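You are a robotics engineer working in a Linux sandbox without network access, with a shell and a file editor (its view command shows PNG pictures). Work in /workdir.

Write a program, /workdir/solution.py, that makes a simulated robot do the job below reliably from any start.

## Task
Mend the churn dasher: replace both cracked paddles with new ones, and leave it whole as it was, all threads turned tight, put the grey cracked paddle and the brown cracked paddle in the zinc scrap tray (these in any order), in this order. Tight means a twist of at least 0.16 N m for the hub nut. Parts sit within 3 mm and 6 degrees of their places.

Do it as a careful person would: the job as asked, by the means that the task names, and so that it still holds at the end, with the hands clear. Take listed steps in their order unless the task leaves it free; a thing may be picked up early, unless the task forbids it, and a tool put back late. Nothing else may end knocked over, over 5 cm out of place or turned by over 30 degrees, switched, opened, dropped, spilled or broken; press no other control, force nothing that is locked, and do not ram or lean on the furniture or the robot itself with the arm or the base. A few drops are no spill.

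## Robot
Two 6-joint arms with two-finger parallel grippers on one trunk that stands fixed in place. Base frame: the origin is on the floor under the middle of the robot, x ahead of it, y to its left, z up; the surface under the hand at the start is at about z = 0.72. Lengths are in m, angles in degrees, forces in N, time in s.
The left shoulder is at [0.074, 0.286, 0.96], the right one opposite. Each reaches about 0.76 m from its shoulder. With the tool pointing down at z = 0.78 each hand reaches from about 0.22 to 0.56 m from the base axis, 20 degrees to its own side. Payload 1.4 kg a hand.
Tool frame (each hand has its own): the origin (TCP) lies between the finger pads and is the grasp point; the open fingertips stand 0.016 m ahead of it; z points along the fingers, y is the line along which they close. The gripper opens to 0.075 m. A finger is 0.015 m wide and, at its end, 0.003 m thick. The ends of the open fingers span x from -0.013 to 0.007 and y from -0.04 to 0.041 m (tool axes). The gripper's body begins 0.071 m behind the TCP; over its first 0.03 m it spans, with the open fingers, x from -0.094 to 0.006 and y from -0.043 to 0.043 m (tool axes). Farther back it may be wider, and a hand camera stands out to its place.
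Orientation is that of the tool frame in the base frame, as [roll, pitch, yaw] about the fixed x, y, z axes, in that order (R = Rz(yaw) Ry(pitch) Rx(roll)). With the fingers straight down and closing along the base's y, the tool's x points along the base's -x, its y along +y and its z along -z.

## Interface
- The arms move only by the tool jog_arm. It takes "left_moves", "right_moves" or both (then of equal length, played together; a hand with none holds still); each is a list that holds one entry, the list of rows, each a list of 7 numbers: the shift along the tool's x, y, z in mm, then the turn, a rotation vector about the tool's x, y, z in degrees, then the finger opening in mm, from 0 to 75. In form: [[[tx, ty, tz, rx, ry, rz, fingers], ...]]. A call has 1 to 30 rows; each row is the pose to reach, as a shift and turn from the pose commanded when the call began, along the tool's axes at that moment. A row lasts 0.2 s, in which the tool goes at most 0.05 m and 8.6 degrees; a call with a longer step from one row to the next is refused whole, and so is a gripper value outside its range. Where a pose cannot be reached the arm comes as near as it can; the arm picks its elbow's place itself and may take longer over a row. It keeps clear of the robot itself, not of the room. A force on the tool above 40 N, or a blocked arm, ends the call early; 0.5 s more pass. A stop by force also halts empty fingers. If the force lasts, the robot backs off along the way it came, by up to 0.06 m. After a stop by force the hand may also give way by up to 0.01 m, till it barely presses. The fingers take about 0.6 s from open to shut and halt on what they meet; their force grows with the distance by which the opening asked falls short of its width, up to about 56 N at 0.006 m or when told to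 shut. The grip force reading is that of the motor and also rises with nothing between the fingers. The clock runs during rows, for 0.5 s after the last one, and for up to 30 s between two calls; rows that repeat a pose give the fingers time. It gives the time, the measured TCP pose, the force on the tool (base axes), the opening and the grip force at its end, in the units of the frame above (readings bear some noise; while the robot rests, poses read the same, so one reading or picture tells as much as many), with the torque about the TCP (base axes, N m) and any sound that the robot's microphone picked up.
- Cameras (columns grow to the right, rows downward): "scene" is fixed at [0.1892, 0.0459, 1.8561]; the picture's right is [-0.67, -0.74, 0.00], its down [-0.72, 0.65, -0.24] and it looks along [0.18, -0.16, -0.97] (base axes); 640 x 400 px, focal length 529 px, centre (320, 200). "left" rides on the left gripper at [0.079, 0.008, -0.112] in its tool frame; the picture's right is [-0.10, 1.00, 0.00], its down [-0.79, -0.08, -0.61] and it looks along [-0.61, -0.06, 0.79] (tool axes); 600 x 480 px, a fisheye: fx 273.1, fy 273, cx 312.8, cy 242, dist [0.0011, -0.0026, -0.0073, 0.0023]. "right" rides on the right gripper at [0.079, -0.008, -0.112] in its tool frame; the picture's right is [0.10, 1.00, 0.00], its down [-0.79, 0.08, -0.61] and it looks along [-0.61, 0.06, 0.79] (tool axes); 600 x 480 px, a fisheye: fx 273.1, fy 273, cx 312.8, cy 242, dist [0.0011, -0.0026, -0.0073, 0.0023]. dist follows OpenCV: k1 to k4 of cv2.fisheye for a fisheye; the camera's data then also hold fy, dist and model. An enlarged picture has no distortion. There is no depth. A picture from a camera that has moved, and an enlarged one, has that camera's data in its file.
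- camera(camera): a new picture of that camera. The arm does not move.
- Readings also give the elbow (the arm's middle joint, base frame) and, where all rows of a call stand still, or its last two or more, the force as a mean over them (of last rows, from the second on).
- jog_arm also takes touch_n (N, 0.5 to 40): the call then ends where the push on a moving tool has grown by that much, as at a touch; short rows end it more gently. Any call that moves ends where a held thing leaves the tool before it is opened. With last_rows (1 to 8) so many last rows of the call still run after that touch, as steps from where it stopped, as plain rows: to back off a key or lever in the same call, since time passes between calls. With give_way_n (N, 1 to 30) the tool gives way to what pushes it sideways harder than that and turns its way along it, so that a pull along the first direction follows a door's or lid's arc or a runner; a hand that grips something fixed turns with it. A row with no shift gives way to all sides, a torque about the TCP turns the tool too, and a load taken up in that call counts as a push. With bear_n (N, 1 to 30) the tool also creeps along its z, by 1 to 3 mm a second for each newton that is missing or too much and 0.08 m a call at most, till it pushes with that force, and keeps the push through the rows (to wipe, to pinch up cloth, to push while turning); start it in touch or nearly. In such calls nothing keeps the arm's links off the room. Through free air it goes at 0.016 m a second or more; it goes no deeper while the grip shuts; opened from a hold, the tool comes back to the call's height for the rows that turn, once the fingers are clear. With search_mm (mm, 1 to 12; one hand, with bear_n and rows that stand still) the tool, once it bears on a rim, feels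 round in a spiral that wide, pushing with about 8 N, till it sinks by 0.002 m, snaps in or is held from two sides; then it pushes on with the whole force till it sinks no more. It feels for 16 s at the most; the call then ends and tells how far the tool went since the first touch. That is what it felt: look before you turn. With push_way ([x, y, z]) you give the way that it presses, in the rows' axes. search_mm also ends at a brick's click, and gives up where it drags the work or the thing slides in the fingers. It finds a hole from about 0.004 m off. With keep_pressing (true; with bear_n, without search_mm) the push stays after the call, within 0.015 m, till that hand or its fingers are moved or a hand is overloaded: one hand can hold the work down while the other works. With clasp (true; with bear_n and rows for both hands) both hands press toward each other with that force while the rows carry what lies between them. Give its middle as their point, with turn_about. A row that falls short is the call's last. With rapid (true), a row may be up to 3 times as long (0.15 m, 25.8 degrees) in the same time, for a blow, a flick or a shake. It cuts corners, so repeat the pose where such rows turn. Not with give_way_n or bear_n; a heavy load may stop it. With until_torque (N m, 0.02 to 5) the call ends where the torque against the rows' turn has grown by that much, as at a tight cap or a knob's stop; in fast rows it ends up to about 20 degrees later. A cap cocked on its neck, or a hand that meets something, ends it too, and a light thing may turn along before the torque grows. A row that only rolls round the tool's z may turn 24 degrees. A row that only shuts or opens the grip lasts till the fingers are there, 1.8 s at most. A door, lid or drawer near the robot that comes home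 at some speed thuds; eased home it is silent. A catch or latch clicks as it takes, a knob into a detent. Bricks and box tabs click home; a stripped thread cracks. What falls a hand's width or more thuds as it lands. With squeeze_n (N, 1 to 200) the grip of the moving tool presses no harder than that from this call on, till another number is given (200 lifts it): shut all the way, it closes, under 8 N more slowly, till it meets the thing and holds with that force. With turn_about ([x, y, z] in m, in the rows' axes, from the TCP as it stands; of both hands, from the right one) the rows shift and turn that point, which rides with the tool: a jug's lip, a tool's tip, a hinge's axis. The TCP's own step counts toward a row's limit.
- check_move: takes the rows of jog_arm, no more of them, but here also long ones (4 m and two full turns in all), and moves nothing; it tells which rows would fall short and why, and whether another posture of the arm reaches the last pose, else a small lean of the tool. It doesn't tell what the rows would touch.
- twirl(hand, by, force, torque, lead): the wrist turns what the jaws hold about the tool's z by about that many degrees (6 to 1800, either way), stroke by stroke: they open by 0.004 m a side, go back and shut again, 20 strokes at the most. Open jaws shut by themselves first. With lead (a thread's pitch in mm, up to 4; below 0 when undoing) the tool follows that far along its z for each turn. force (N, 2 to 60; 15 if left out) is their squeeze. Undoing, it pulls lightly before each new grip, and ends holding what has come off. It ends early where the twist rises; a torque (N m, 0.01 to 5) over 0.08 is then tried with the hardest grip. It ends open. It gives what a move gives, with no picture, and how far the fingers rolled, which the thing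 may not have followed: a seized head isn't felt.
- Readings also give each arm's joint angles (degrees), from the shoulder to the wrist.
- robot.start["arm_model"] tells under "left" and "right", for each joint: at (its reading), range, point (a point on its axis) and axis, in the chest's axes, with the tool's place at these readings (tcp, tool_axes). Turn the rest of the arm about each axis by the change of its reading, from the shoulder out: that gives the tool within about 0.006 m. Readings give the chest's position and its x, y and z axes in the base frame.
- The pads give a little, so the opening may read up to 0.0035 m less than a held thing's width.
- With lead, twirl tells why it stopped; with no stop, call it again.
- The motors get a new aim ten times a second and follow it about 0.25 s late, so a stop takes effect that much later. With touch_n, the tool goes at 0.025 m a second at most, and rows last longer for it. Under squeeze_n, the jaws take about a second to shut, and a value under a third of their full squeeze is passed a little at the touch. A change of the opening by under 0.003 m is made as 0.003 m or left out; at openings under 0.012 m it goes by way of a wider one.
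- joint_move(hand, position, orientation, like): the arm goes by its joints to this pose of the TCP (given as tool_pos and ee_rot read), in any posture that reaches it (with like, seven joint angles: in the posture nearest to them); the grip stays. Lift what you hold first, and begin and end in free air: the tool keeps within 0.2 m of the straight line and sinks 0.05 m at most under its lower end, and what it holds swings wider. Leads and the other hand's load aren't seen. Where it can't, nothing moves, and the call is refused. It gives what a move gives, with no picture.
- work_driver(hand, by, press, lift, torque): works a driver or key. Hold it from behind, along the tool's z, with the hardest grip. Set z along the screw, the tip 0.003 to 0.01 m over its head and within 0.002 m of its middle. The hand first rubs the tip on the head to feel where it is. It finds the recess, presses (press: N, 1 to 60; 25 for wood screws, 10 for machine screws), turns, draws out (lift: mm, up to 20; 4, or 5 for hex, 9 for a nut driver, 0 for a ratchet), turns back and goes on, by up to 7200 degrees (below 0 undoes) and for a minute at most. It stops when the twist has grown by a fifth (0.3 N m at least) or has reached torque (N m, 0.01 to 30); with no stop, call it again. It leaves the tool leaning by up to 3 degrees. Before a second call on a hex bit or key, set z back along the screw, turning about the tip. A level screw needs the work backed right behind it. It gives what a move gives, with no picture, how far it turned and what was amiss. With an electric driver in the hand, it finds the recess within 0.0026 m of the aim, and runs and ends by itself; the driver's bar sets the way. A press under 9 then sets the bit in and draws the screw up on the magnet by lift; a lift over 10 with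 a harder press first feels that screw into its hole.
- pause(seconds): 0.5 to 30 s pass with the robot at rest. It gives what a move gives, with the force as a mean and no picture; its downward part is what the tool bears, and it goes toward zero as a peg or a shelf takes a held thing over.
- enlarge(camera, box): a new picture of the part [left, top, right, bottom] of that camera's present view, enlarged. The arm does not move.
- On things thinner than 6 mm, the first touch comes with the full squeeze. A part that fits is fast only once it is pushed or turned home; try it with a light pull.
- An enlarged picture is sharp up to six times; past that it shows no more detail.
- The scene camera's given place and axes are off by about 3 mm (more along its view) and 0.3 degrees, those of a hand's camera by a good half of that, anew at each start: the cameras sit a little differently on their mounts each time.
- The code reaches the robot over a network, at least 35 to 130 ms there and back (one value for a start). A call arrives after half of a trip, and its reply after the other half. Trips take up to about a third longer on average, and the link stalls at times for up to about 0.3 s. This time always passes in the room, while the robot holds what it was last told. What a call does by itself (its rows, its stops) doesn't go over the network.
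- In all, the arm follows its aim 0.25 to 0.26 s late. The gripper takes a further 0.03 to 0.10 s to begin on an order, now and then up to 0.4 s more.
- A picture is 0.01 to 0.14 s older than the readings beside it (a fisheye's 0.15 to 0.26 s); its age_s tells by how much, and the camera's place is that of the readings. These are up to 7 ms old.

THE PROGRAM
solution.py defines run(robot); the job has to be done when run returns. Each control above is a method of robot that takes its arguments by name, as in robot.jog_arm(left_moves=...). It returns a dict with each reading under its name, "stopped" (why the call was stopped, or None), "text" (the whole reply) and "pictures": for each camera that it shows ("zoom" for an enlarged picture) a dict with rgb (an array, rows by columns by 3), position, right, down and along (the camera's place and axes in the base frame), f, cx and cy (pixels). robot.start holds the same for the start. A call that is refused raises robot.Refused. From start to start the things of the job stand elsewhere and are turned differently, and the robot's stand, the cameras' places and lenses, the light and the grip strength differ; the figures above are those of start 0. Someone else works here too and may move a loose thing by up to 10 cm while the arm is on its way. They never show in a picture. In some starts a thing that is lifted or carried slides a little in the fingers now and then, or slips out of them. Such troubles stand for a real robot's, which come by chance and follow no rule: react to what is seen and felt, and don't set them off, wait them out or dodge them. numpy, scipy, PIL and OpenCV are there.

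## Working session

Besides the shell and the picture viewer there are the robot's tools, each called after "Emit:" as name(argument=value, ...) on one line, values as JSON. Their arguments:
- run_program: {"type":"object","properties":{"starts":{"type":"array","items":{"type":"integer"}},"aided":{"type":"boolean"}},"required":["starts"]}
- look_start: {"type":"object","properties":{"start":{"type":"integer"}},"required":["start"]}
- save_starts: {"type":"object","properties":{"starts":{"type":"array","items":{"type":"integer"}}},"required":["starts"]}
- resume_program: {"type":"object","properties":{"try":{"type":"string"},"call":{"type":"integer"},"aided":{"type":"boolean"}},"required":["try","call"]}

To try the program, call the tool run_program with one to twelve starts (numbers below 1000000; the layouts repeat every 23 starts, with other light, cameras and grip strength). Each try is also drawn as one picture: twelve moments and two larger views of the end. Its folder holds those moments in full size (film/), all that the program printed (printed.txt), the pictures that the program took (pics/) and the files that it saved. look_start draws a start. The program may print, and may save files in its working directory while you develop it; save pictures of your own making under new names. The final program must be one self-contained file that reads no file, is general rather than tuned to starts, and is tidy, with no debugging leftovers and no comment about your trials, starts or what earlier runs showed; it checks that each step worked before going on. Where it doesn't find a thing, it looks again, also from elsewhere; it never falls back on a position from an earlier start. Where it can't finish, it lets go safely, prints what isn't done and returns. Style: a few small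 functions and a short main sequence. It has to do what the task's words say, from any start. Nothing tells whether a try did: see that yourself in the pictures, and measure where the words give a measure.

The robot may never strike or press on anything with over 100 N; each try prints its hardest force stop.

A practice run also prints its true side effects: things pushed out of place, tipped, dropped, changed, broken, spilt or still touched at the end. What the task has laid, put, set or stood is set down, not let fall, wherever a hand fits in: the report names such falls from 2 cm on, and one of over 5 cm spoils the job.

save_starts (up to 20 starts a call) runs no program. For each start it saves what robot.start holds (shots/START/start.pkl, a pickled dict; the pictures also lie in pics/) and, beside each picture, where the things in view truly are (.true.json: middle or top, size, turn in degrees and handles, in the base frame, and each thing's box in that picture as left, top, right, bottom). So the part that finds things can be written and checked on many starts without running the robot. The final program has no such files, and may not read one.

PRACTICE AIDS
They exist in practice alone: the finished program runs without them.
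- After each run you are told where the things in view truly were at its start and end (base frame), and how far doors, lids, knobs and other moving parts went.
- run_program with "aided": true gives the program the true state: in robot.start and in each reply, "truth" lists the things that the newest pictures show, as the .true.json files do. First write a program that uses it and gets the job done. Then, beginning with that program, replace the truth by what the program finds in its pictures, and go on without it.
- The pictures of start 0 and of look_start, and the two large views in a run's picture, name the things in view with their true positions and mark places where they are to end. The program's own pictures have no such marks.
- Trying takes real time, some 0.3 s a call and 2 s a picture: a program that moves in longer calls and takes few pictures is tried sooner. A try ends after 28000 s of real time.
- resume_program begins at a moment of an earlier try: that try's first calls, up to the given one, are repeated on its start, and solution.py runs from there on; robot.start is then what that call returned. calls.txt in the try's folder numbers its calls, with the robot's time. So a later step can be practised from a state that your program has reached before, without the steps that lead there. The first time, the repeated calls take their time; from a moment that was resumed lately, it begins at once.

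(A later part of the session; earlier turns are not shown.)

```bash
cd /workdir/dev; cat p5_do.py
```

```text
# ---------------------------------------------------------------- planning grasps

Leg = namedtuple("Leg", "arm grasp twin goals worth last")


def rise(bench, part, base):
    """How far a part has to be raised to come free of a base."""
    return 0.11 if base is bench.hub and part.kind is PADDLE else 0.05 if base else 0.03


def ease(bench, arm, part, grasp, poses, lift):
    """How comfortably a hand can take or leave a part at these poses: 0 not at all, 1 fully."""
    hands = poses @ grasp.pose
    result = (arm.margin(hands) - 7) / 15
    for way in (lambda hand: shift(z=lift) @ hand, lambda hand: hand @ BACK):
        some = result > 0
        result[some] = np.minimum(result[some], (arm.margin(way(hands[some])) - 5) / 10)
    balls, obstacles = hand_balls(grasp.opening), bench.others(part)
    for way, enough in ((np.eye(4), 0.008), (BACK, 0.02)):
        some = result > 0
        result[some] = np.minimum(result[some], bench.clearance(hands[some] @ way, balls, obstacles) / enough)
    return result.clip(0, 1) * (1 - grasp.cost)


def free_spots(bench, part, aside):
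    """Poses on the table with room around them, and how good each is."""
    spots = shift(z=TABLE) @ grid(np.arange(0.27, 0.6, 0.035), np.arange(-0.455, 0.46, 0.035),
                                  np.arange(0, 360, 30), part.kind.stances)
    room = bench.clearance(spots, part.balls()[::2], bench.others(part), table=False)
    worth = ((room - 0.025) / 0.05).clip(0, 1)
    if aside:
        worth *= (0.3 + 2.5 * abs(spots[:, 1, 3])).clip(0, 1)
    return spots[worth > 0], worth[worth > 0]


def plan(bench, part, base, goals, worth, aside=False):
    """The first leg of the way to one of the goals that takes the fewest grasps."""
    holds = list(product(bench.arms, part.kind.grasps))
    if part.base in bench.arms:
        firsts = [(part.base, part.grasp._replace(pose=inv(part.place)), np.eye(4), 1)]
    else:
        twins, lift = part.kind.twins, rise(bench, part, part.base)
        eases = [ease(bench, arm, part, grasp, part.pose @ twins, lift) for arm, grasp in holds]
        firsts = [(*hold, twins[each.argmax()], each.max()) for hold, each in zip(holds, eases) if each.any()]
    lift = rise(bench, part, base)
    for depth in range(4):
        values = [first * (ease(bench, arm, part, grasp, goals, lift) * worth).max(initial=0)
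                  for arm, grasp, _, first in firsts]
        if max(values, default=0) > 0 and (depth or not aside):
            return Leg(*firsts[np.argmax(values)][:3], goals, worth, depth == 0)
        onward = [(ease(bench, arm, part, grasp, goals, lift) * worth).max(initial=0) for arm, grasp in holds]
        goals, worth = free_spots(bench, part, aside)
        lift = rise(bench, part, None)
        worth = worth * np.max([value * ease(bench, arm, part, grasp, goals, lift)
                                for (arm, grasp), value in zip(holds, onward) if value > 0] or [0], axis=0)
        goals, worth = goals[worth > 0], worth[worth > 0]
    raise Trouble(f"no hand can move the {part.name} to its place")


def choose(bench, part, leg, base):
    """The goal that suits the way the part is held best, a near one before a far one."""
    grasp = leg.grasp._replace(pose=inv(part.place))
    values = ease(bench, leg.arm, part, grasp, leg.goals, rise(bench, part, base)) * leg.worth
    distances, angles = apart(part.pose, leg.goals)
    if values.max() <= 0:
        raise Trouble(f"the {part.name} is held the wrong way")
    return leg.goals[np.argmax(values / (1 + distances + angles / 900))]


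# ---------------------------------------------------------------- moving parts

def confirm(bench, arm, thing):
    """Looks at a thing and at what carries it; whichever is not there counts as lost."""
    if thing.base and thing.base is not bench.tray:
        confirm(bench, arm, thing.base)
    if not bench.look(arm, thing, 0.005 if thing.base in (bench.hub, bench.rest) else 0.02):
        thing.lost = True
        raise Trouble(f"the {thing.name} is not where it was")


def take(arm, part, pose, grasp):
    """Notes that a part is held: the fingers have centred it, but it may lie off within their plane."""
    slip = to_vector(inv(arm.pose) @ pose @ grasp.pose) * (1, 0, 1, 0, 1, 0)
    part.attach(arm, arm.pose @ to_pose(slip) @ inv(grasp.pose))
    part.grasp, arm.holds = grasp, arm.reading("opening")


def release(arm, part, base):
    part.attach(base, part.pose)
    arm.push(arm.pose)
    arm.fingers(part.grasp.opening)
    arm.back_off()


def pick(bench, part, leg):
    arm, grasp, base, before = leg.arm, leg.grasp, part.base, part.pose
    bench.travel(arm, before @ leg.twin @ grasp.pose @ BACK, grasp.opening)
    confirm(bench, arm, part)
    if not alike(before, part.pose, 0.012, 12):
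        raise Trouble(f"the {part.name} has been moved")
    pose = part.pose @ leg.twin
    arm.move(pose @ grasp.pose @ shift(z=-0.025), tries=1)
    arm.move(pose @ grasp.pose)
    if abs(arm.fingers(0) - grasp.width) > 0.005:
        arm.fingers(grasp.opening)
        arm.back_off()
        raise Trouble(f"the fingers missed the {part.name}")
    take(arm, part, pose, grasp)
    if arm.push(shift(z=rise(bench, part, base)) @ arm.pose):
        release(arm, part, base)
        raise Trouble(f"the {part.name} does not come free")
    bench.inspect(arm, part)


def set_down(bench, part, leg, base):
    """Puts a held part on the table or into the tray."""
    arm, goal = leg.arm, choose(bench, part, leg, base)
    bench.travel(arm, shift(z=rise(bench, part, base)) @ goal @ inv(part.place))
    bench.inspect(arm, part)
    if base:
        place = inv(base.pose) @ goal
        confirm(bench, arm, base)
        goal = level(base.kind, base.pose) @ place
    arm.move(shift(z=0.03 if base else 0.012) @ goal @ inv(part.place), tries=1)
    arm.push(shift(z=-0.007) @ goal @ inv(part.place), 0.04)
    release(arm, part, base)
    confirm(bench, arm, part)


def enter(arm, part, mouth, depth):
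    """Presses a part lightly onto a mouth and feels round in widening rings till it has sunk in."""
    def sunk():
        return mouth[2, 3] - part.pose[2, 3]

    arm.move(shift(z=0.004) @ mouth @ inv(part.place), 0.03, 0.0015)
    arm.push(shift(z=-0.008) @ mouth @ inv(part.place), 0.03)
    for radius, count in (0.0012, 8), (0.0024, 14), (0.0038, 20):
        if sunk() < 0.004:
            arm.follow(arm.inverse(shift(*circle(radius, count).T, -0.007) @ mouth @ inv(part.place)))
    if sunk() > 0.004:
        arm.push(shift(*(part.pose - mouth)[:2, 3], -depth - 0.007) @ mouth @ inv(part.place), 0.04)
    return sunk() > depth - 0.003


def mate(bench, part, leg):
    """Lowers a held part into its slot or onto the stud; tells whether it has gone home."""
    arm, hub = leg.arm, bench.hub
    seat = inv(hub.pose) @ choose(bench, part, leg, hub)
    mouth, home = (0.0903, 0) if part.kind is PADDLE else (STUD_TOP - HUB_TOP, THREAD)
    bench.travel(arm, hub.pose @ shift(z=mouth + 0.02) @ seat @ inv(part.place))
    confirm(bench, arm, hub)
    bench.inspect(arm, part)
    if not enter(arm, part, hub.pose @ shift(z=mouth) @ seat, min(mouth - home, 0.013)):
        arm.push(shift(z=0.025) @ arm.pose)
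        raise Trouble(f"the {part.name} does not go in")
    for extra in 0.005, 0.012, 0.02:
        height = (inv(hub.pose) @ part.pose)[2, 3] - seat[2, 3] - home
        if height > 0.002:
            arm.push(shift(z=-height - extra) @ arm.pose, touch_n=10 + 600 * extra)
    release(arm, part, hub)
    part.place = shift(z=home) @ seat
    confirm(bench, arm, hub)
    return bench.gauge(arm, part, seat) < home + 0.002


def advance(bench, part, base, goals, worth=1, aside=False):
    """Moves a part one grasp nearer to its goals; tells whether it has arrived, or stands aside."""
    leg = plan(bench, part, base, goals, worth, aside)
    if part.base not in bench.arms:
        pick(bench, part, leg)
    if leg.last and base is bench.hub:
        return mate(bench, part, leg)
    set_down(bench, part, leg, base if leg.last else None)
    return leg.last or aside


# ---------------------------------------------------------------- the nut

STROKE_PACE = (8, 8, 8, 8, 8, 22)


def stroke_path(bench):
    """The arm, grasp and poses for a long anticlockwise stroke on the nut, and what it gains."""
    seat = bench.hub.pose @ NUT_SEAT
    for lean, half, arm in product(range(12, 45, 6), range(90, 40, -5), bench.arms):
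        yaws = arm.bearing(seat[:3, 3]) - heading(seat) + np.linspace(-half, half, 21)
        hands = seat @ turn("z", yaws) @ nut_grasp(lean)
        if arm.margin(shift(z=[[0], [0.02]]) @ hands).min() > 16:
            return arm, NUT.grasps[0]._replace(pose=nut_grasp(lean)), hands, half / 180 * NUT_PITCH
    raise Trouble("no hand can turn the nut")


def reach_nut(bench):
    """Brings open fingers around the nut in the middle of a stroke; gives the nut's height."""
    arm, _, hands, _ = stroke_path(bench)
    bench.travel(arm, hands[10] @ shift(z=-0.045), 60)
    confirm(bench, arm, bench.hub)
    height = bench.gauge(arm, bench.nut, NUT_SEAT)
    hand = shift(z=height) @ stroke_path(bench)[2][10]
    arm.move(hand @ shift(z=-0.02), tries=1)
    arm.move(hand, tries=1)
    return height


def stroke(arm, hands, height, lift, **options):
    """Turns the open hand back to the first pose, grips the nut there and turns it through the others."""
    back = hands[abs(arm.inverse(hands)[:, 5] - arm.joints[5]).argmin()::-1]
    arch = 0.006 * np.sin(np.linspace(0, np.pi, len(back)))
    stopped = arm.sweep(arm.inverse(shift(z=height + arch) @ back), 60, STROKE_PACE)
    if not stopped:
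        if apart(arm.pose, shift(z=height) @ hands[0])[0] > 0.004:
            arm.move(shift(z=height) @ hands[0], tries=1)
        start, heights = arm.pose[2, 3], height + lift * np.linspace(0, 2, len(hands)).clip(0, 1)
        stopped = arm.sweep(arm.inverse(shift(z=heights) @ hands), 27, STROKE_PACE, **options)
    if abs(arm.reading("opening") - 0.0305) > 0.002:
        arm.fingers(75)
        arm.back_off()
        raise Trouble("the fingers lost the nut")
    return arm.pose[2, 3] - start, stopped


def unscrew(bench):
    """Undoes the nut and lifts it off the stud."""
    height = reach_nut(bench)
    arm, grasp, hands, gain = stroke_path(bench)
    for _ in range(int(1.6 * THREAD / gain)):
        risen, _ = stroke(arm, hands, height, 0.011 if height + 1.5 * gain > THREAD else gain)
        if risen > 0.0055:
            arm.fingers(0)
            take(arm, bench.nut, arm.pose @ inv(grasp.pose), grasp)
            arm.push(shift(z=0.035) @ hands[-1])
            return bench.inspect(arm, bench.nut)
        height = min(THREAD, height + gain)
    raise Trouble("the nut does not come off")


def tighten(bench):
    """Runs the nut down and tightens it, reading the twist against that of the free-running nut."""
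    height, twists = reach_nut(bench), []
    arm, _, hands, gain = stroke_path(bench)
    while height > -0.0015 and not stroke(arm, hands[::-1], max(height, 0), -0.003, until_torque=0.25)[1]:
        height -= gain
        twists.append(arm.reading("ft_torque")[2])
    arm.fingers(60)
    arm.back_off()
    if reach_nut(bench) > 0.0012:
        return False
    arm.fingers(0)
    pose, axis, wanted = arm.pose, shift(*bench.hub.pose[:2, 3]), np.median(twists or [0.15]) + 0.36
    for angle in range(8, 70, 4):
        if arm.reading("ft_torque")[2] < wanted:
            arm.push(axis @ turn("z", -angle) @ inv(axis) @ pose)
    tight = arm.reading("ft_torque")[2] >= wanted
    arm.fingers(60)
    arm.back_off()
    return tight


# ---------------------------------------------------------------- the steps

def study(bench, thing, sides):
    """Looks at the dasher or the rest from several sides, which calibrates the arm beside it."""
    arm, views = bench.arms[int(thing.pose[1, 3] > 0)], []
    top = moved(thing.pose, bench.shape(thing).marks[:, 0])[:, 2].max()
    for side in sides:
        bench.overlook(arm, np.r_[thing.pose[:2, 3], top + 0.05], side)
        view = bench.look(arm, thing, 0.03, (0, -7, 7))
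        if not view:
            thing.lost = True
            raise Trouble(f"the {thing.name} is not where it was")
        views.append((view, thing.pose))
    return views


def top_colour(view, pose):
    """The colour of a paddle's top edge, on a log scale."""
    points = shift(np.linspace(-0.012, 0.028, 21), 0, 0.045)[:, :3, 3]
    x, y = view.pixels(moved(inv(view.pose) @ pose, points)).round().astype(int).clip(0, view.size - 1).T
    return np.median(view.image[y, x], axis=0)


def pick_out_cracked(bench):
    """The grey paddle is the bluest of the four, the brown one the darkest and reddest."""
    red, green, blue = np.mean([[top_colour(view, hub @ paddle.place) for paddle in bench.fitted]
                                for view, hub in study(bench, bench.hub, (-55, 0, 55))], axis=0).T
    grey = np.argmax(blue - red)
    brown = next(k for k in np.argsort(green + 5 * (green - red)) if k != grey)
    bench.cracked, bench.slots = [bench.fitted[grey], bench.fitted[brown]], HUB_SLOTS[[grey, brown]]
    bench.fitted[grey].name, bench.fitted[brown].name = "grey paddle", "brown paddle"
    return True


def nut_goals(bench):
    return bench.hub.pose @ NUT_SEAT @ NUT.twins


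def tray_goals(bench, paddle):
    """Poses for a paddle flat in the tray: best on the floor toward an end, else on the other paddle."""
    places = TRAY_FLOOR @ grid(np.linspace(-0.05, 0.05, 11), np.linspace(-0.024, 0.024, 7),
                               np.arange(0, 360, 15), PADDLE.stances[1:])
    goals, there = bench.tray.pose @ places, [part for part in bench.parts(bench.tray) if part is not paddle]
    walls = ((0.093, 0.068) - abs(moved(places, paddle.balls()[:, :3])[..., :2]).max(1)).min(1)
    beside = bench.clearance(goals, paddle.balls(), there, table=False) > 0.005
    worth = ((walls - 0.004) / 0.008).clip(0, 1) * np.where(beside, 0.4 + abs(places[:, 0, 3]) / 0.08, 0.1)
    return (shift(z=0.013 * ~beside) @ goals)[worth > 0], worth[worth > 0]


def take_off_nut(bench):
    if bench.nut.base is bench.hub:
        unscrew(bench)
    return not bench.nut.base or advance(bench, bench.nut, bench.hub, nut_goals(bench), aside=True)


def take_out(bench, k):
    paddle = bench.cracked[k]
    return not paddle.base or advance(bench, paddle, bench.tray, *tray_goals(bench, paddle), aside=True)


def fit_new(bench, k):
    if bench.new[k].base is bench.rest and bench.rest.anchor is None:
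        study(bench, bench.rest, (-45, 45))
    return advance(bench, bench.new[k], bench.hub, bench.hub.pose @ bench.slots[k:k + 1])


def screw_on_nut(bench):
    on_stud = bench.nut.base is bench.hub and bench.nut.place[2, 3] < HUB_TOP + THREAD + 0.002
    return (on_stud or advance(bench, bench.nut, bench.hub, nut_goals(bench))) and tighten(bench)


def lies_in_tray(bench, paddle):
    place = inv(bench.tray.pose) @ paddle.pose
    return paddle.base not in bench.arms and (abs(place[:3, 3]) < (0.07, 0.045, 0.032)).all()


def scrap(bench, k):
    paddle = bench.cracked[k]
    if not lies_in_tray(bench, paddle):
        advance(bench, paddle, bench.tray, *tray_goals(bench, paddle))
    return lies_in_tray(bench, paddle)


def persist(bench, step, *args):
    """Repeats a step until it reports that it is done, finding again whatever gets lost."""
    reason = "its check keeps failing"
    for _ in range(12):
        try:
            for thing in bench.things:
                if thing.base in bench.arms and not thing.base.holds:
                    thing.attach(None, thing.pose)
                    thing.lost = True
                if thing.lost:
                    bench.find(thing)
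            if step(bench, *args):
                return
        except (Trouble, bench.robot.Refused) as trouble:
            reason = trouble
    raise Trouble(reason)


def clear_away(bench):
    """Sets down whatever is still held and takes the hands out of the way."""
    for part in [part for arm in bench.arms if arm.holds for part in bench.parts(arm)]:
        set_down(bench, part, Leg(part.base, part.grasp, None, *free_spots(bench, part, False), False), None)
    bench.withdraw(bench.arms)
    return True


STEPS = [
    ("find the cracked paddles", pick_out_cracked),
    ("take off the hub nut", take_off_nut),
    ("take out the grey paddle", take_out, 0),
    ("take out the brown paddle", take_out, 1),
    ("fit the first new paddle", fit_new, 0),
    ("fit the second new paddle", fit_new, 1),
    ("tighten the hub nut", screw_on_nut),
    ("put the brown paddle in the tray", scrap, 1),
    ("put the grey paddle in the tray", scrap, 0),
]


def run(robot):
    bench, steps = Bench(robot), list(STEPS)
    try:
        for arm in bench.arms:
            arm.go_home()
        while steps:
            persist(bench, *steps[0][1:])
            steps.pop(0)
        print("The dasher is mended and the cracked paddles lie in the tray.")
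    except (Trouble, robot.Refused) as trouble:
        print(f"Stopped, as {trouble}. Not done:", "; ".join(step[0] for step in steps))
    try:
        clear_away(bench)
    except (Trouble, robot.Refused) as trouble:
        print(f"The hands may not be clear, as {trouble}.")
```

```bash
cd /workdir; cat dev/rec.py; cat dev/rp.py; cat dev/rpall.sh; cat dev/mock.py; ls runs/013_start0 runs/013_start2; ps aux | grep rp.py | head; ls -la runs/013*/log.txt
```

```text
import pickle as _pk, traceback as _tb
MAX_TROUBLES, MAX_TIME, STOP_AT = 8, 700, None
class _Abort(Exception): pass
def _strip(r):
    r = dict(r)
    if r.get('pictures'): r['pictures'] = {n: dict(p, rgb=p['rgb'].shape) for n, p in r['pictures'].items()}
    return r
class _Rec:
    def __init__(s, robot):
        s._r, s.start, s.Refused, s.log, s.t, s.troubles = robot, robot.start, robot.Refused, [('start', {}, _strip(robot.start))], 0, 0
    def __getattr__(s, name):
        def call(**k):
            if s.t > MAX_TIME or s.troubles > MAX_TROUBLES or (STOP_AT and len(s.log) > STOP_AT): raise _Abort()
            try: r = getattr(s._r, name)(**k)
            except s.Refused as e:
                s.log.append((name, k, str(e))); print('REFUSED', str(e)[:200]); s.troubles += 1; raise
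            s.log.append((name, k, _strip(r))); s.t = r.get('time_s', s.t)
            return r
        return call
_run = run
def run(robot):
    rec = _Rec(robot)
    def note(self, *a):
        Exception.__init__(self, *a); rec.troubles += 1; print('!', len(rec.log), round(rec.t), *a)
    Trouble.__init__ = note
    try: _run(rec)
    except _Abort: print('aborted')
    except Exception: print(_tb.format_exc()[-600:])
    print('calls', len(rec.log), 't', rec.t)
    _pk.dump(rec.log, open('rec.pkl', 'wb'))
# offline replay of a recorded try: python3 rp.py RUN [-dev] ; writes RUN/log.txt, RUN/ov/*.jpg
import sys,os,pickle,glob,time,copy
D='/workdir/runs/'+sys.argv[1].rstrip('/')
src=''.join(open('/workdir/dev/%s.py'%f).read() for f in('p1_geo','p2_vis','p3_arm','p4_job','p5_do')) if '-dev' in sys.argv else open(D+'/solution.py').read()
src=src.split('\nimport pickle as _pk')[0]
exec(compile(src,'sol','exec'))
np.set_printoptions(precision=2,suppress=True,linewidth=200)
LOG=pickle.load(open(D+'/rec.pkl','rb'));OUT=open(D+'/log.txt','w');os.makedirs(D+'/ov',exist_ok=True)
def L(*a): print(*a,file=OUT,flush=True)
def fmt(T):
    e=Rotation.from_matrix(T[:3,:3]).as_euler('xyz',degrees=True); return '[%.1f %.1f %.1f|%.1f %.1f %.1f]'%(*T[:3,3]*1e3,*e)
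def fv(T):
    v=to_vector(T); return '(%.1f %.1f %.1f|%.1f %.1f %.1f)'%(*v[:3]*1e3,*np.degrees(v[3:]))
def wd(A,B):
    return '(%.1f %.1f %.1f|%.1f %.1f %.1f)'%(*(B[:3,3]-A[:3,3])*1e3,*np.degrees(Rotation.from_matrix(B[:3,:3]@A[:3,:3].T).as_rotvec()))
PICS=dict(zip([i for i,l in enumerate(LOG) if l[0]=='enlarge' and not isinstance(l[2],str)],sorted(glob.glob(D+'/pics/*_zoom.png'))))
class End(Exception): pass
class Robot:
    class Refused(Exception): pass
    def __init__(s): s.i=0;s.start=s.load(0);s.truth=s.start.get('truth',[]);s.pic=None
    def load(s,i):
        r=copy.copy(LOG[i][2])
        if isinstance(r,str): raise s.Refused(r)
        if r.get('pictures'): r['pictures']={n:dict(p,rgb=cv2.imread(PICS[i] if i else D+'/pics/000_%s.png'%n)[:,:,::-1].copy()) for n,p in r['pictures'].items()}
        return r
    def __getattr__(s,name):
        def call(**k):
            if s.i+1>=len(LOG) or LOG[s.i+1][0]!=name: raise End('end at %d of %d (%s)'%(s.i,len(LOG),name))
            s.i+=1;r=s.load(s.i);s.truth=r.get('truth',s.truth)
            if r.get('pictures'): s.pic=r['pictures'].get('zoom')
            return r
        return call
R=Robot()
def tru(thing,pose=None):
    P=thing.pose if pose is None else pose;c=(P@shift(z=.012 if thing.kind is NUT else .075 if thing.kind is HUB else .015 if thing.kind is TRAY else .0165 if thing.kind is REST else 0))[:3,3]
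    key={id(NUT):'hub nut',id(HUB):'dasher hub',id(TRAY):'tray',id(REST):'rest',id(PADDLE):'paddle'}[id(thing.kind)]
    t=[t for t in R.truth if key in t['name'] and 'centre' in t and (key=='rest' or 'rest' not in t['name'])]
    if not t: return ''
    t=min(t,key=lambda t:norm(t['centre']-c));yaw=np.degrees(np.arctan2(P[1,0],P[0,0]))
    return 'TRUE-EST %s yaw %s/%.0f tilt %s/%.0f'%(((t['centre']-c)*1e3).round(0),t.get('yaw'),yaw,t.get('tilt'),np.degrees(np.arccos(P[2,2].clip(-1,1))))
def draw(view,items,z=1.3):
    im=cv2.resize((255*(view.rgb[:,:,::-1]/255.)**.6).astype(np.uint8),None,fx=z,fy=z,interpolation=cv2.INTER_CUBIC)
    for (s,T),col in zip(items,[(0,255,0),(0,255,255),(255,0,255),(255,255,0)]*5):
        for a in view.project(view.marks(s,T),T)[1]: cv2.circle(im,tuple(np.round(((a+.5)*z-.5)*8).astype(int)),7,col,-1,cv2.LINE_AA,3)
    return im
FITS=[];_fit=View.fit
def fit(self,shape,pose,exp,prior):
    f=_fit(self,shape,pose,exp,prior);FITS.append((R.i,self,self.pose.copy(),shape,pose,prior,f));return f
View.fit=fit
def flush(tag,thing=None):
    out=''
    for i in sorted({f[0] for f in FITS}):
        fs=[f for f in FITS if f[0]==i];_,v,vp,shape,start,prior,f=max(fs,key=lambda f:f[6].score-.004*f[6].surprise);keepp=v.pose;v.pose=vp
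        im=draw(v,[(shape,f.pose)]);cv2.putText(im,'%d %s %.2f'%(i,tag,f.score),(5,22),0,.7,(0,255,255),2);cv2.imwrite(D+'/ov/%03d_%s.jpg'%(i,tag.replace(' ','_')),im)
        pickle.dump(dict(pic=PICS[i],f=v.focal,c=v.centre,pose=vp,cover=v.cover and tuple(v.cover),shape=tuple(shape),start=fs[0][4],prior=prior,fit=f.pose,score=f.score,truth=R.truth,kind=thing and thing.name),open(D+'/ov/%03d_%s.pkl'%(i,tag.replace(' ','_')),'wb'))
        v.pose=keepp;out+=' #%d %s n%d d%s'%(i,np.array(sorted({round(x[6].score,2) for x in fs})[::-1][:3]),len(v.marks(shape,f.pose)),wd(fs[0][4],f.pose))
    FITS.clear();return out
def wrap(name):
    g=getattr(Bench,name)
    def w(self,*a,**k):
        thing=[x for x in a if isinstance(x,Thing)][0];r='raised';t0=time.time()
        try: r=g(self,*a,**k);return r
        finally:
            dt=time.time()-t0
            L(' ',name.upper(),thing.name,flush(name+' '+thing.name,thing),'=> %.1f'%(r*1e3) if isinstance(r,float) else 'NONE' if name=='look' and r is None else 'raised' if r=='raised' else '',tru(thing) if thing.place is not None else '','cpu %.1f'%dt,
              'off %s mount %s'%(a[0].offsets.round(1),fv(inv(a[0].given_mount)@a[0].mount)) if name=='look' and (thing.kind is HUB or thing.kind is REST) else fmt(thing.pose) if name=='find' and thing.place is not None else '')
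    setattr(Bench,name,w)
for n in('look','gauge','inspect','find'): wrap(n)
TGT=[None];_follow=Arm.follow
def follow(self,joints,*a,**k): TGT[0]=joints[-1];return _follow(self,joints,*a,**k)
Arm.follow=follow
JOG=[];_play=Arm.play
def play(self,aims,opening=None,**o):
    c0,r0=self.command,self.motors;who=[];f=sys._getframe(1)
    while f.f_code.co_name not in('persist','run','<module>'): who.append(f.f_code.co_name);f=f.f_back
    try: return _play(self,aims,opening,**o)
    finally:
        s=self.state;JOG.append(dict(i=R.i,side=self.side,cmd=np.r_[c0[None],aims],q0=r0,q1=self.motors,F=self.reading('force'),M=self.reading('ft_torque'),who=who,stop=s['stopped'],holds=self.holds,opt=o))
        held=[t for t in B.things if t.base is self]
        L(R.i,'%.1f'%s['time_s'],self.side[0],'<'.join(w for w in who if w not in('w','play','push','follow','sweep','swing','advance'))[:34],len(aims),fmt(self.pose),'err',wd(self.forward(TGT[0]),self.pose),'q',self.motors[2:3].round(0),'F',self.reading('force').round(0),'Mz %.2f'%self.reading('ft_torque')[2],'op %.1f'%(1e3*self.reading('opening')),s['stopped'] or '',s.get('sound') or '',tru(held[0]) if held else tru(B.nut) if 'stroke' in who or 'tighten' in who else '')
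Arm.play=play
_bi=Bench.__init__
def bi(s,r):
    global B;_bi(s,r);B=s
Bench.__init__=bi
def tinit(s,*a): Exception.__init__(s,*a);L('!!!',*a)
Trouble.__init__=tinit
_persist=persist
def persist(bench,step,*a):
    L('=====',step.__name__,*a,'at call',R.i);return _persist(bench,step,*a)
if __name__=='__main__':
    try: run(R)
    except End as e: L(e)
    pickle.dump(JOG,open(D+'/jog.pkl','wb'))
#!/bin/sh
cd /workdir/runs; ls -d $1_start* | sed 's/$/\//' | OMP_NUM_THREADS=1 xargs -P2 -I{} python3 /workdir/dev/rp.py {} $2 > /dev/null
# kinematic dry run: truth in place of vision, to test planning on all layouts
for _f in ('p1_geo','p2_vis','p3_arm','p4_job','p5_do'):
    exec(compile(open('/workdir/dev/%s.py'%_f).read().replace('points[..., 0] - 0.13','points[..., 0] - (0.13 if __import__("sys")._getframe(1).f_code.co_name!="jog_arm" else -1)'),_f+'.py','exec'))
import pickle,json,glob,sys,time,types
np.set_printoptions(precision=3,suppress=True,linewidth=170)
def fmt(T):
    e=Rotation.from_matrix(T[:3,:3]).as_euler('xyz',degrees=True); return '[%.0f %.0f %.0f|%.0f %.0f %.0f]'%(*T[:3,3]*1e3,*e)
V='-v' in sys.argv
class Robot:
    class Refused(Exception): pass
    def __init__(s,st):
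        s.start=pickle.load(open(f'/workdir/shots/{st}/start.pkl','rb'));s.s={k:v for k,v in s.start.items() if k!='pictures'};s.t=0;s.calls=0;s.pics=0;s.minclear=1;s.minmargin=99;s.turns=THREAD;s.h=0
        T=[t for f in glob.glob(f'/workdir/shots/{st}/pics/*.true.json') for t in json.load(open(f))['things']];s.truth={}
        for t in T:
            n={'hub nut':'dasher'}.get(t['name'],t['name'])
            if n in('dasher','scrap tray','paddle rest'): s.truth[n]=shift(*t.get('centre',t.get('top'))[:2],TABLE)@turn('z',t['yaw']+(90 if n=='paddle rest' else 0))
        if 'paddle rest' not in s.truth:
            P={tuple(t['centre']):t['yaw'] for t in T if t['name']=='paddle' and t['centre'][1]>0};s.truth['paddle rest']=shift(*np.mean(list(P),0)[:2],TABLE)@turn('z',list(P.values())[0])
    def set(s,h,T):
        s.s[h+'_tool_pos']=T[:3,3].tolist();s.s[h+'_ee_rot']=Rotation.from_matrix(T[:3,:3]).as_euler('xyz',degrees=True).tolist()
    def joint_move(s,hand,position,orientation):
        s.s[hand+'_tool_pos']=position;s.s[hand+'_ee_rot']=orientation;s.t+=3;return dict(s.s,stopped=None)
    def pause(s,seconds): s.t+=.6;return dict(s.s,stopped=None)
    def jog_arm(s,rapid=False,until_torque=None,touch_n=None,**k):
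        h='left' if 'left_moves' in k else 'right';rows=k[h+'_moves'][0];a=[a for a in B.arms if a.side==h][0];assert 0<len(rows)<=30
        C=a.given_shoulder@tool_pose(a.command);P=np.array([C]+[C@to_pose(np.array(r[:6])*np.repeat([1e-3,np.pi/180],3)) for r in rows]);d,g=apart(P[:-1],P[1:]);f=3 if rapid else 1
        assert d.max()<=.05*f and g.max()<=8.6*f,(d,g)
        J=a.inverse(P);Ef=a.shoulder@turn('z',J[:,0])@shift(.02)@turn('y',J[:,1])@shift(z=UPPER_ARM)@turn('y',J[:,2])
        s.link=min(getattr(s,'link',1),B.clearance(Ef,np.array([(0,0,z,.04) for z in (.1,.15,.2,.2522)]),B.others(a)).min())
        s.minmargin=min(s.minmargin,a.margin(P).min())
        if rapid and sys._getframe(4).f_code.co_name=='swing':
            c=B.clearance(P,B.balls(a,rows[-1][6] or 1000*s.s[h+'_opening']),B.others(a)).min()
            if c<s.minclear: s.minclear=c;s.where=sys._getframe(6).f_code.co_name
        op=rows[-1][6];stop=None;E=a.given_shoulder@tool_pose(a.command*0+J[-1]-(J[-1]-J[-2]).clip(-.01,.01)*0-LEAD[0]);s.s[h+'_ft_torque']=[0,0,.5 if op==0 and s.h==0 else .1]
        if op==27:
            op=30.5;dy=(a.inverse(P[-1])-a.inverse(P[0]))[5]
            s.h-=dy/360*NUT_PITCH
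            if s.h<THREAD: E=shift(z=P[0][2,3]-E[2,3])@E
            if s.h<0: s.h=0;stop='torque'
            s.h=min(s.h,THREAD)
        elif op==0:
            fr=sys._getframe(1);op=1000*s.s[h+'_opening']
            while fr and 'grasp' not in fr.f_locals: fr=fr.f_back
            if fr and not a.holds: op=1000*fr.f_locals['grasp'].width
            if fr and fr.f_code.co_name=='tighten': s.s[h+'_ft_torque']=[0,0,.5]
        s.s[h+'_opening']=op/1000;s.set(h,E);s.t+=.2*len(rows)+.62;s.calls+=1
        return dict(s.s,stopped=stop)
LEAD=[np.zeros(6)];_play=Arm.play
def follow(self,joints,opening=None,**o):
    return self.play(joints,opening,**o)
Arm.follow=follow
def find(self,thing):
    if thing.name in R.truth: thing.attach(None,R.truth[thing.name])
    else: raise Exception('lost '+thing.name)
def look(self,arm,thing,*a):
    R.pics+=1;R.t+=1;thing.anchor=1;return True
def inspect(*a): R.pics+=1
Bench.find,Bench.look,Bench.inspect=find,look,inspect
def gauge(bench,arm,part,seat):
    R.pics+=1;h=R.h if part.kind is NUT else 0;part.base,part.place=bench.hub,shift(z=h)@seat;return h
Bench.gauge=gauge
def pick_out_cracked(bench):
    study(bench,bench.hub,(-55,0,55));bench.cracked=sorted(sorted(bench.fitted,key=lambda p:p.pose[0,3])[:2],key=lambda p:p.pose[1,3]);bench.slots=np.array([p.place for p in bench.cracked])
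    for p in bench.cracked: p.name='cracked'
    return True
STEPS[0]=('find',pick_out_cracked)
_init=Bench.__init__
def init(s,r):
    global B;_init(s,r);B=s
Bench.__init__=init
_adv,_choose,_T=advance,choose,Trouble.__init__
def choose(bench,part,leg,base):
    g=_choose(bench,part,leg,base);v=ease(bench,leg.arm,part,leg.grasp._replace(pose=inv(part.place)),g[None],rise(bench,part,base))[0]
    R.legs+='%s%s%d%s '%(part.name[:2],leg.arm.side[0].upper(),min(9,v*10),'^' if base is bench.tray and g[2,3]>.735 else '')
    if V: print('   ',part.name,leg.arm.side,'w',leg.grasp.width,'lean %.0f'%np.degrees(np.arcsin((g@inv(part.place))[2,0])),fmt(g),leg.last,'ease %.2f'%v,leg.arm.inverse(g@inv(part.place)).round(0))
    return g
def tinit(s,*a): _T(s,*a);R.legs+='!(%s) '%a
Trouble.__init__=tinit
_print=print
def print(*a,**k):
    if not str(a[0]).startswith('The dasher'): _print(*a,**k)
if __name__=='__main__':
  for st in [int(a) for a in sys.argv[1:] if a.isdigit()] or range(23):
    R=Robot(st);R.legs='';t0=time.time()
    try: run(R);ok=''
    except Trouble as e: ok='FAIL'
    print(st,ok,'t %.0f calls %d pics %d cpu %.1f clear %.0f(%s) link %.0f margin %.0f'%(R.t,R.calls,R.pics,time.time()-t0,R.minclear*1e3,R.where,R.link*1e3,R.minmargin),R.legs[:260],flush=True)
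runs/013_start0:
calls.txt
film
film.png
jog.pkl
log.txt
ov
pics
printed.txt
rec.pkl
solution.py

runs/013_start2:
calls.txt
film
film.png
jog.pkl
log.txt
ov
pics
printed.txt
rec.pkl
solution.py
agent     4533  0.0  0.0   3660  2388 ?        S    14:49   0:00 xargs -P2 -I{} python3 /workdir/dev/rp.py {}
agent     4651  0.0  0.0   4320  2580 ?        S    15:00   0:00 grep rp.py
-rw-r--r-- 1 agent agent 57605 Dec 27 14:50 runs/013_start0/log.txt
-rw-r--r-- 1 agent agent 54567 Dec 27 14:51 runs/013_start11/log.txt
-rw-r--r-- 1 agent agent 64713 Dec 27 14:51 runs/013_start13/log.txt
-rw-r--r-- 1 agent agent 61166 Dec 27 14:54 runs/013_start14/log.txt
-rw-r--r-- 1 agent agent 64249 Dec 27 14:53 runs/013_start16/log.txt
-rw-r--r-- 1 agent agent 68357 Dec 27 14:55 runs/013_start17/log.txt
-rw-r--r-- 1 agent agent 60853 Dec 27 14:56 runs/013_start2/log.txt
-rw-r--r-- 1 agent agent 58753 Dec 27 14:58 runs/013_start20/log.txt
-rw-r--r-- 1 agent agent 22830 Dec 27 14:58 runs/013_start22/log.txt
-rw-r--r-- 1 agent agent 23238 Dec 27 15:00 runs/013_start3/log.txt
-rw-r--r-- 1 agent agent 21029 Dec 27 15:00 runs/013_start5/log.txt
```

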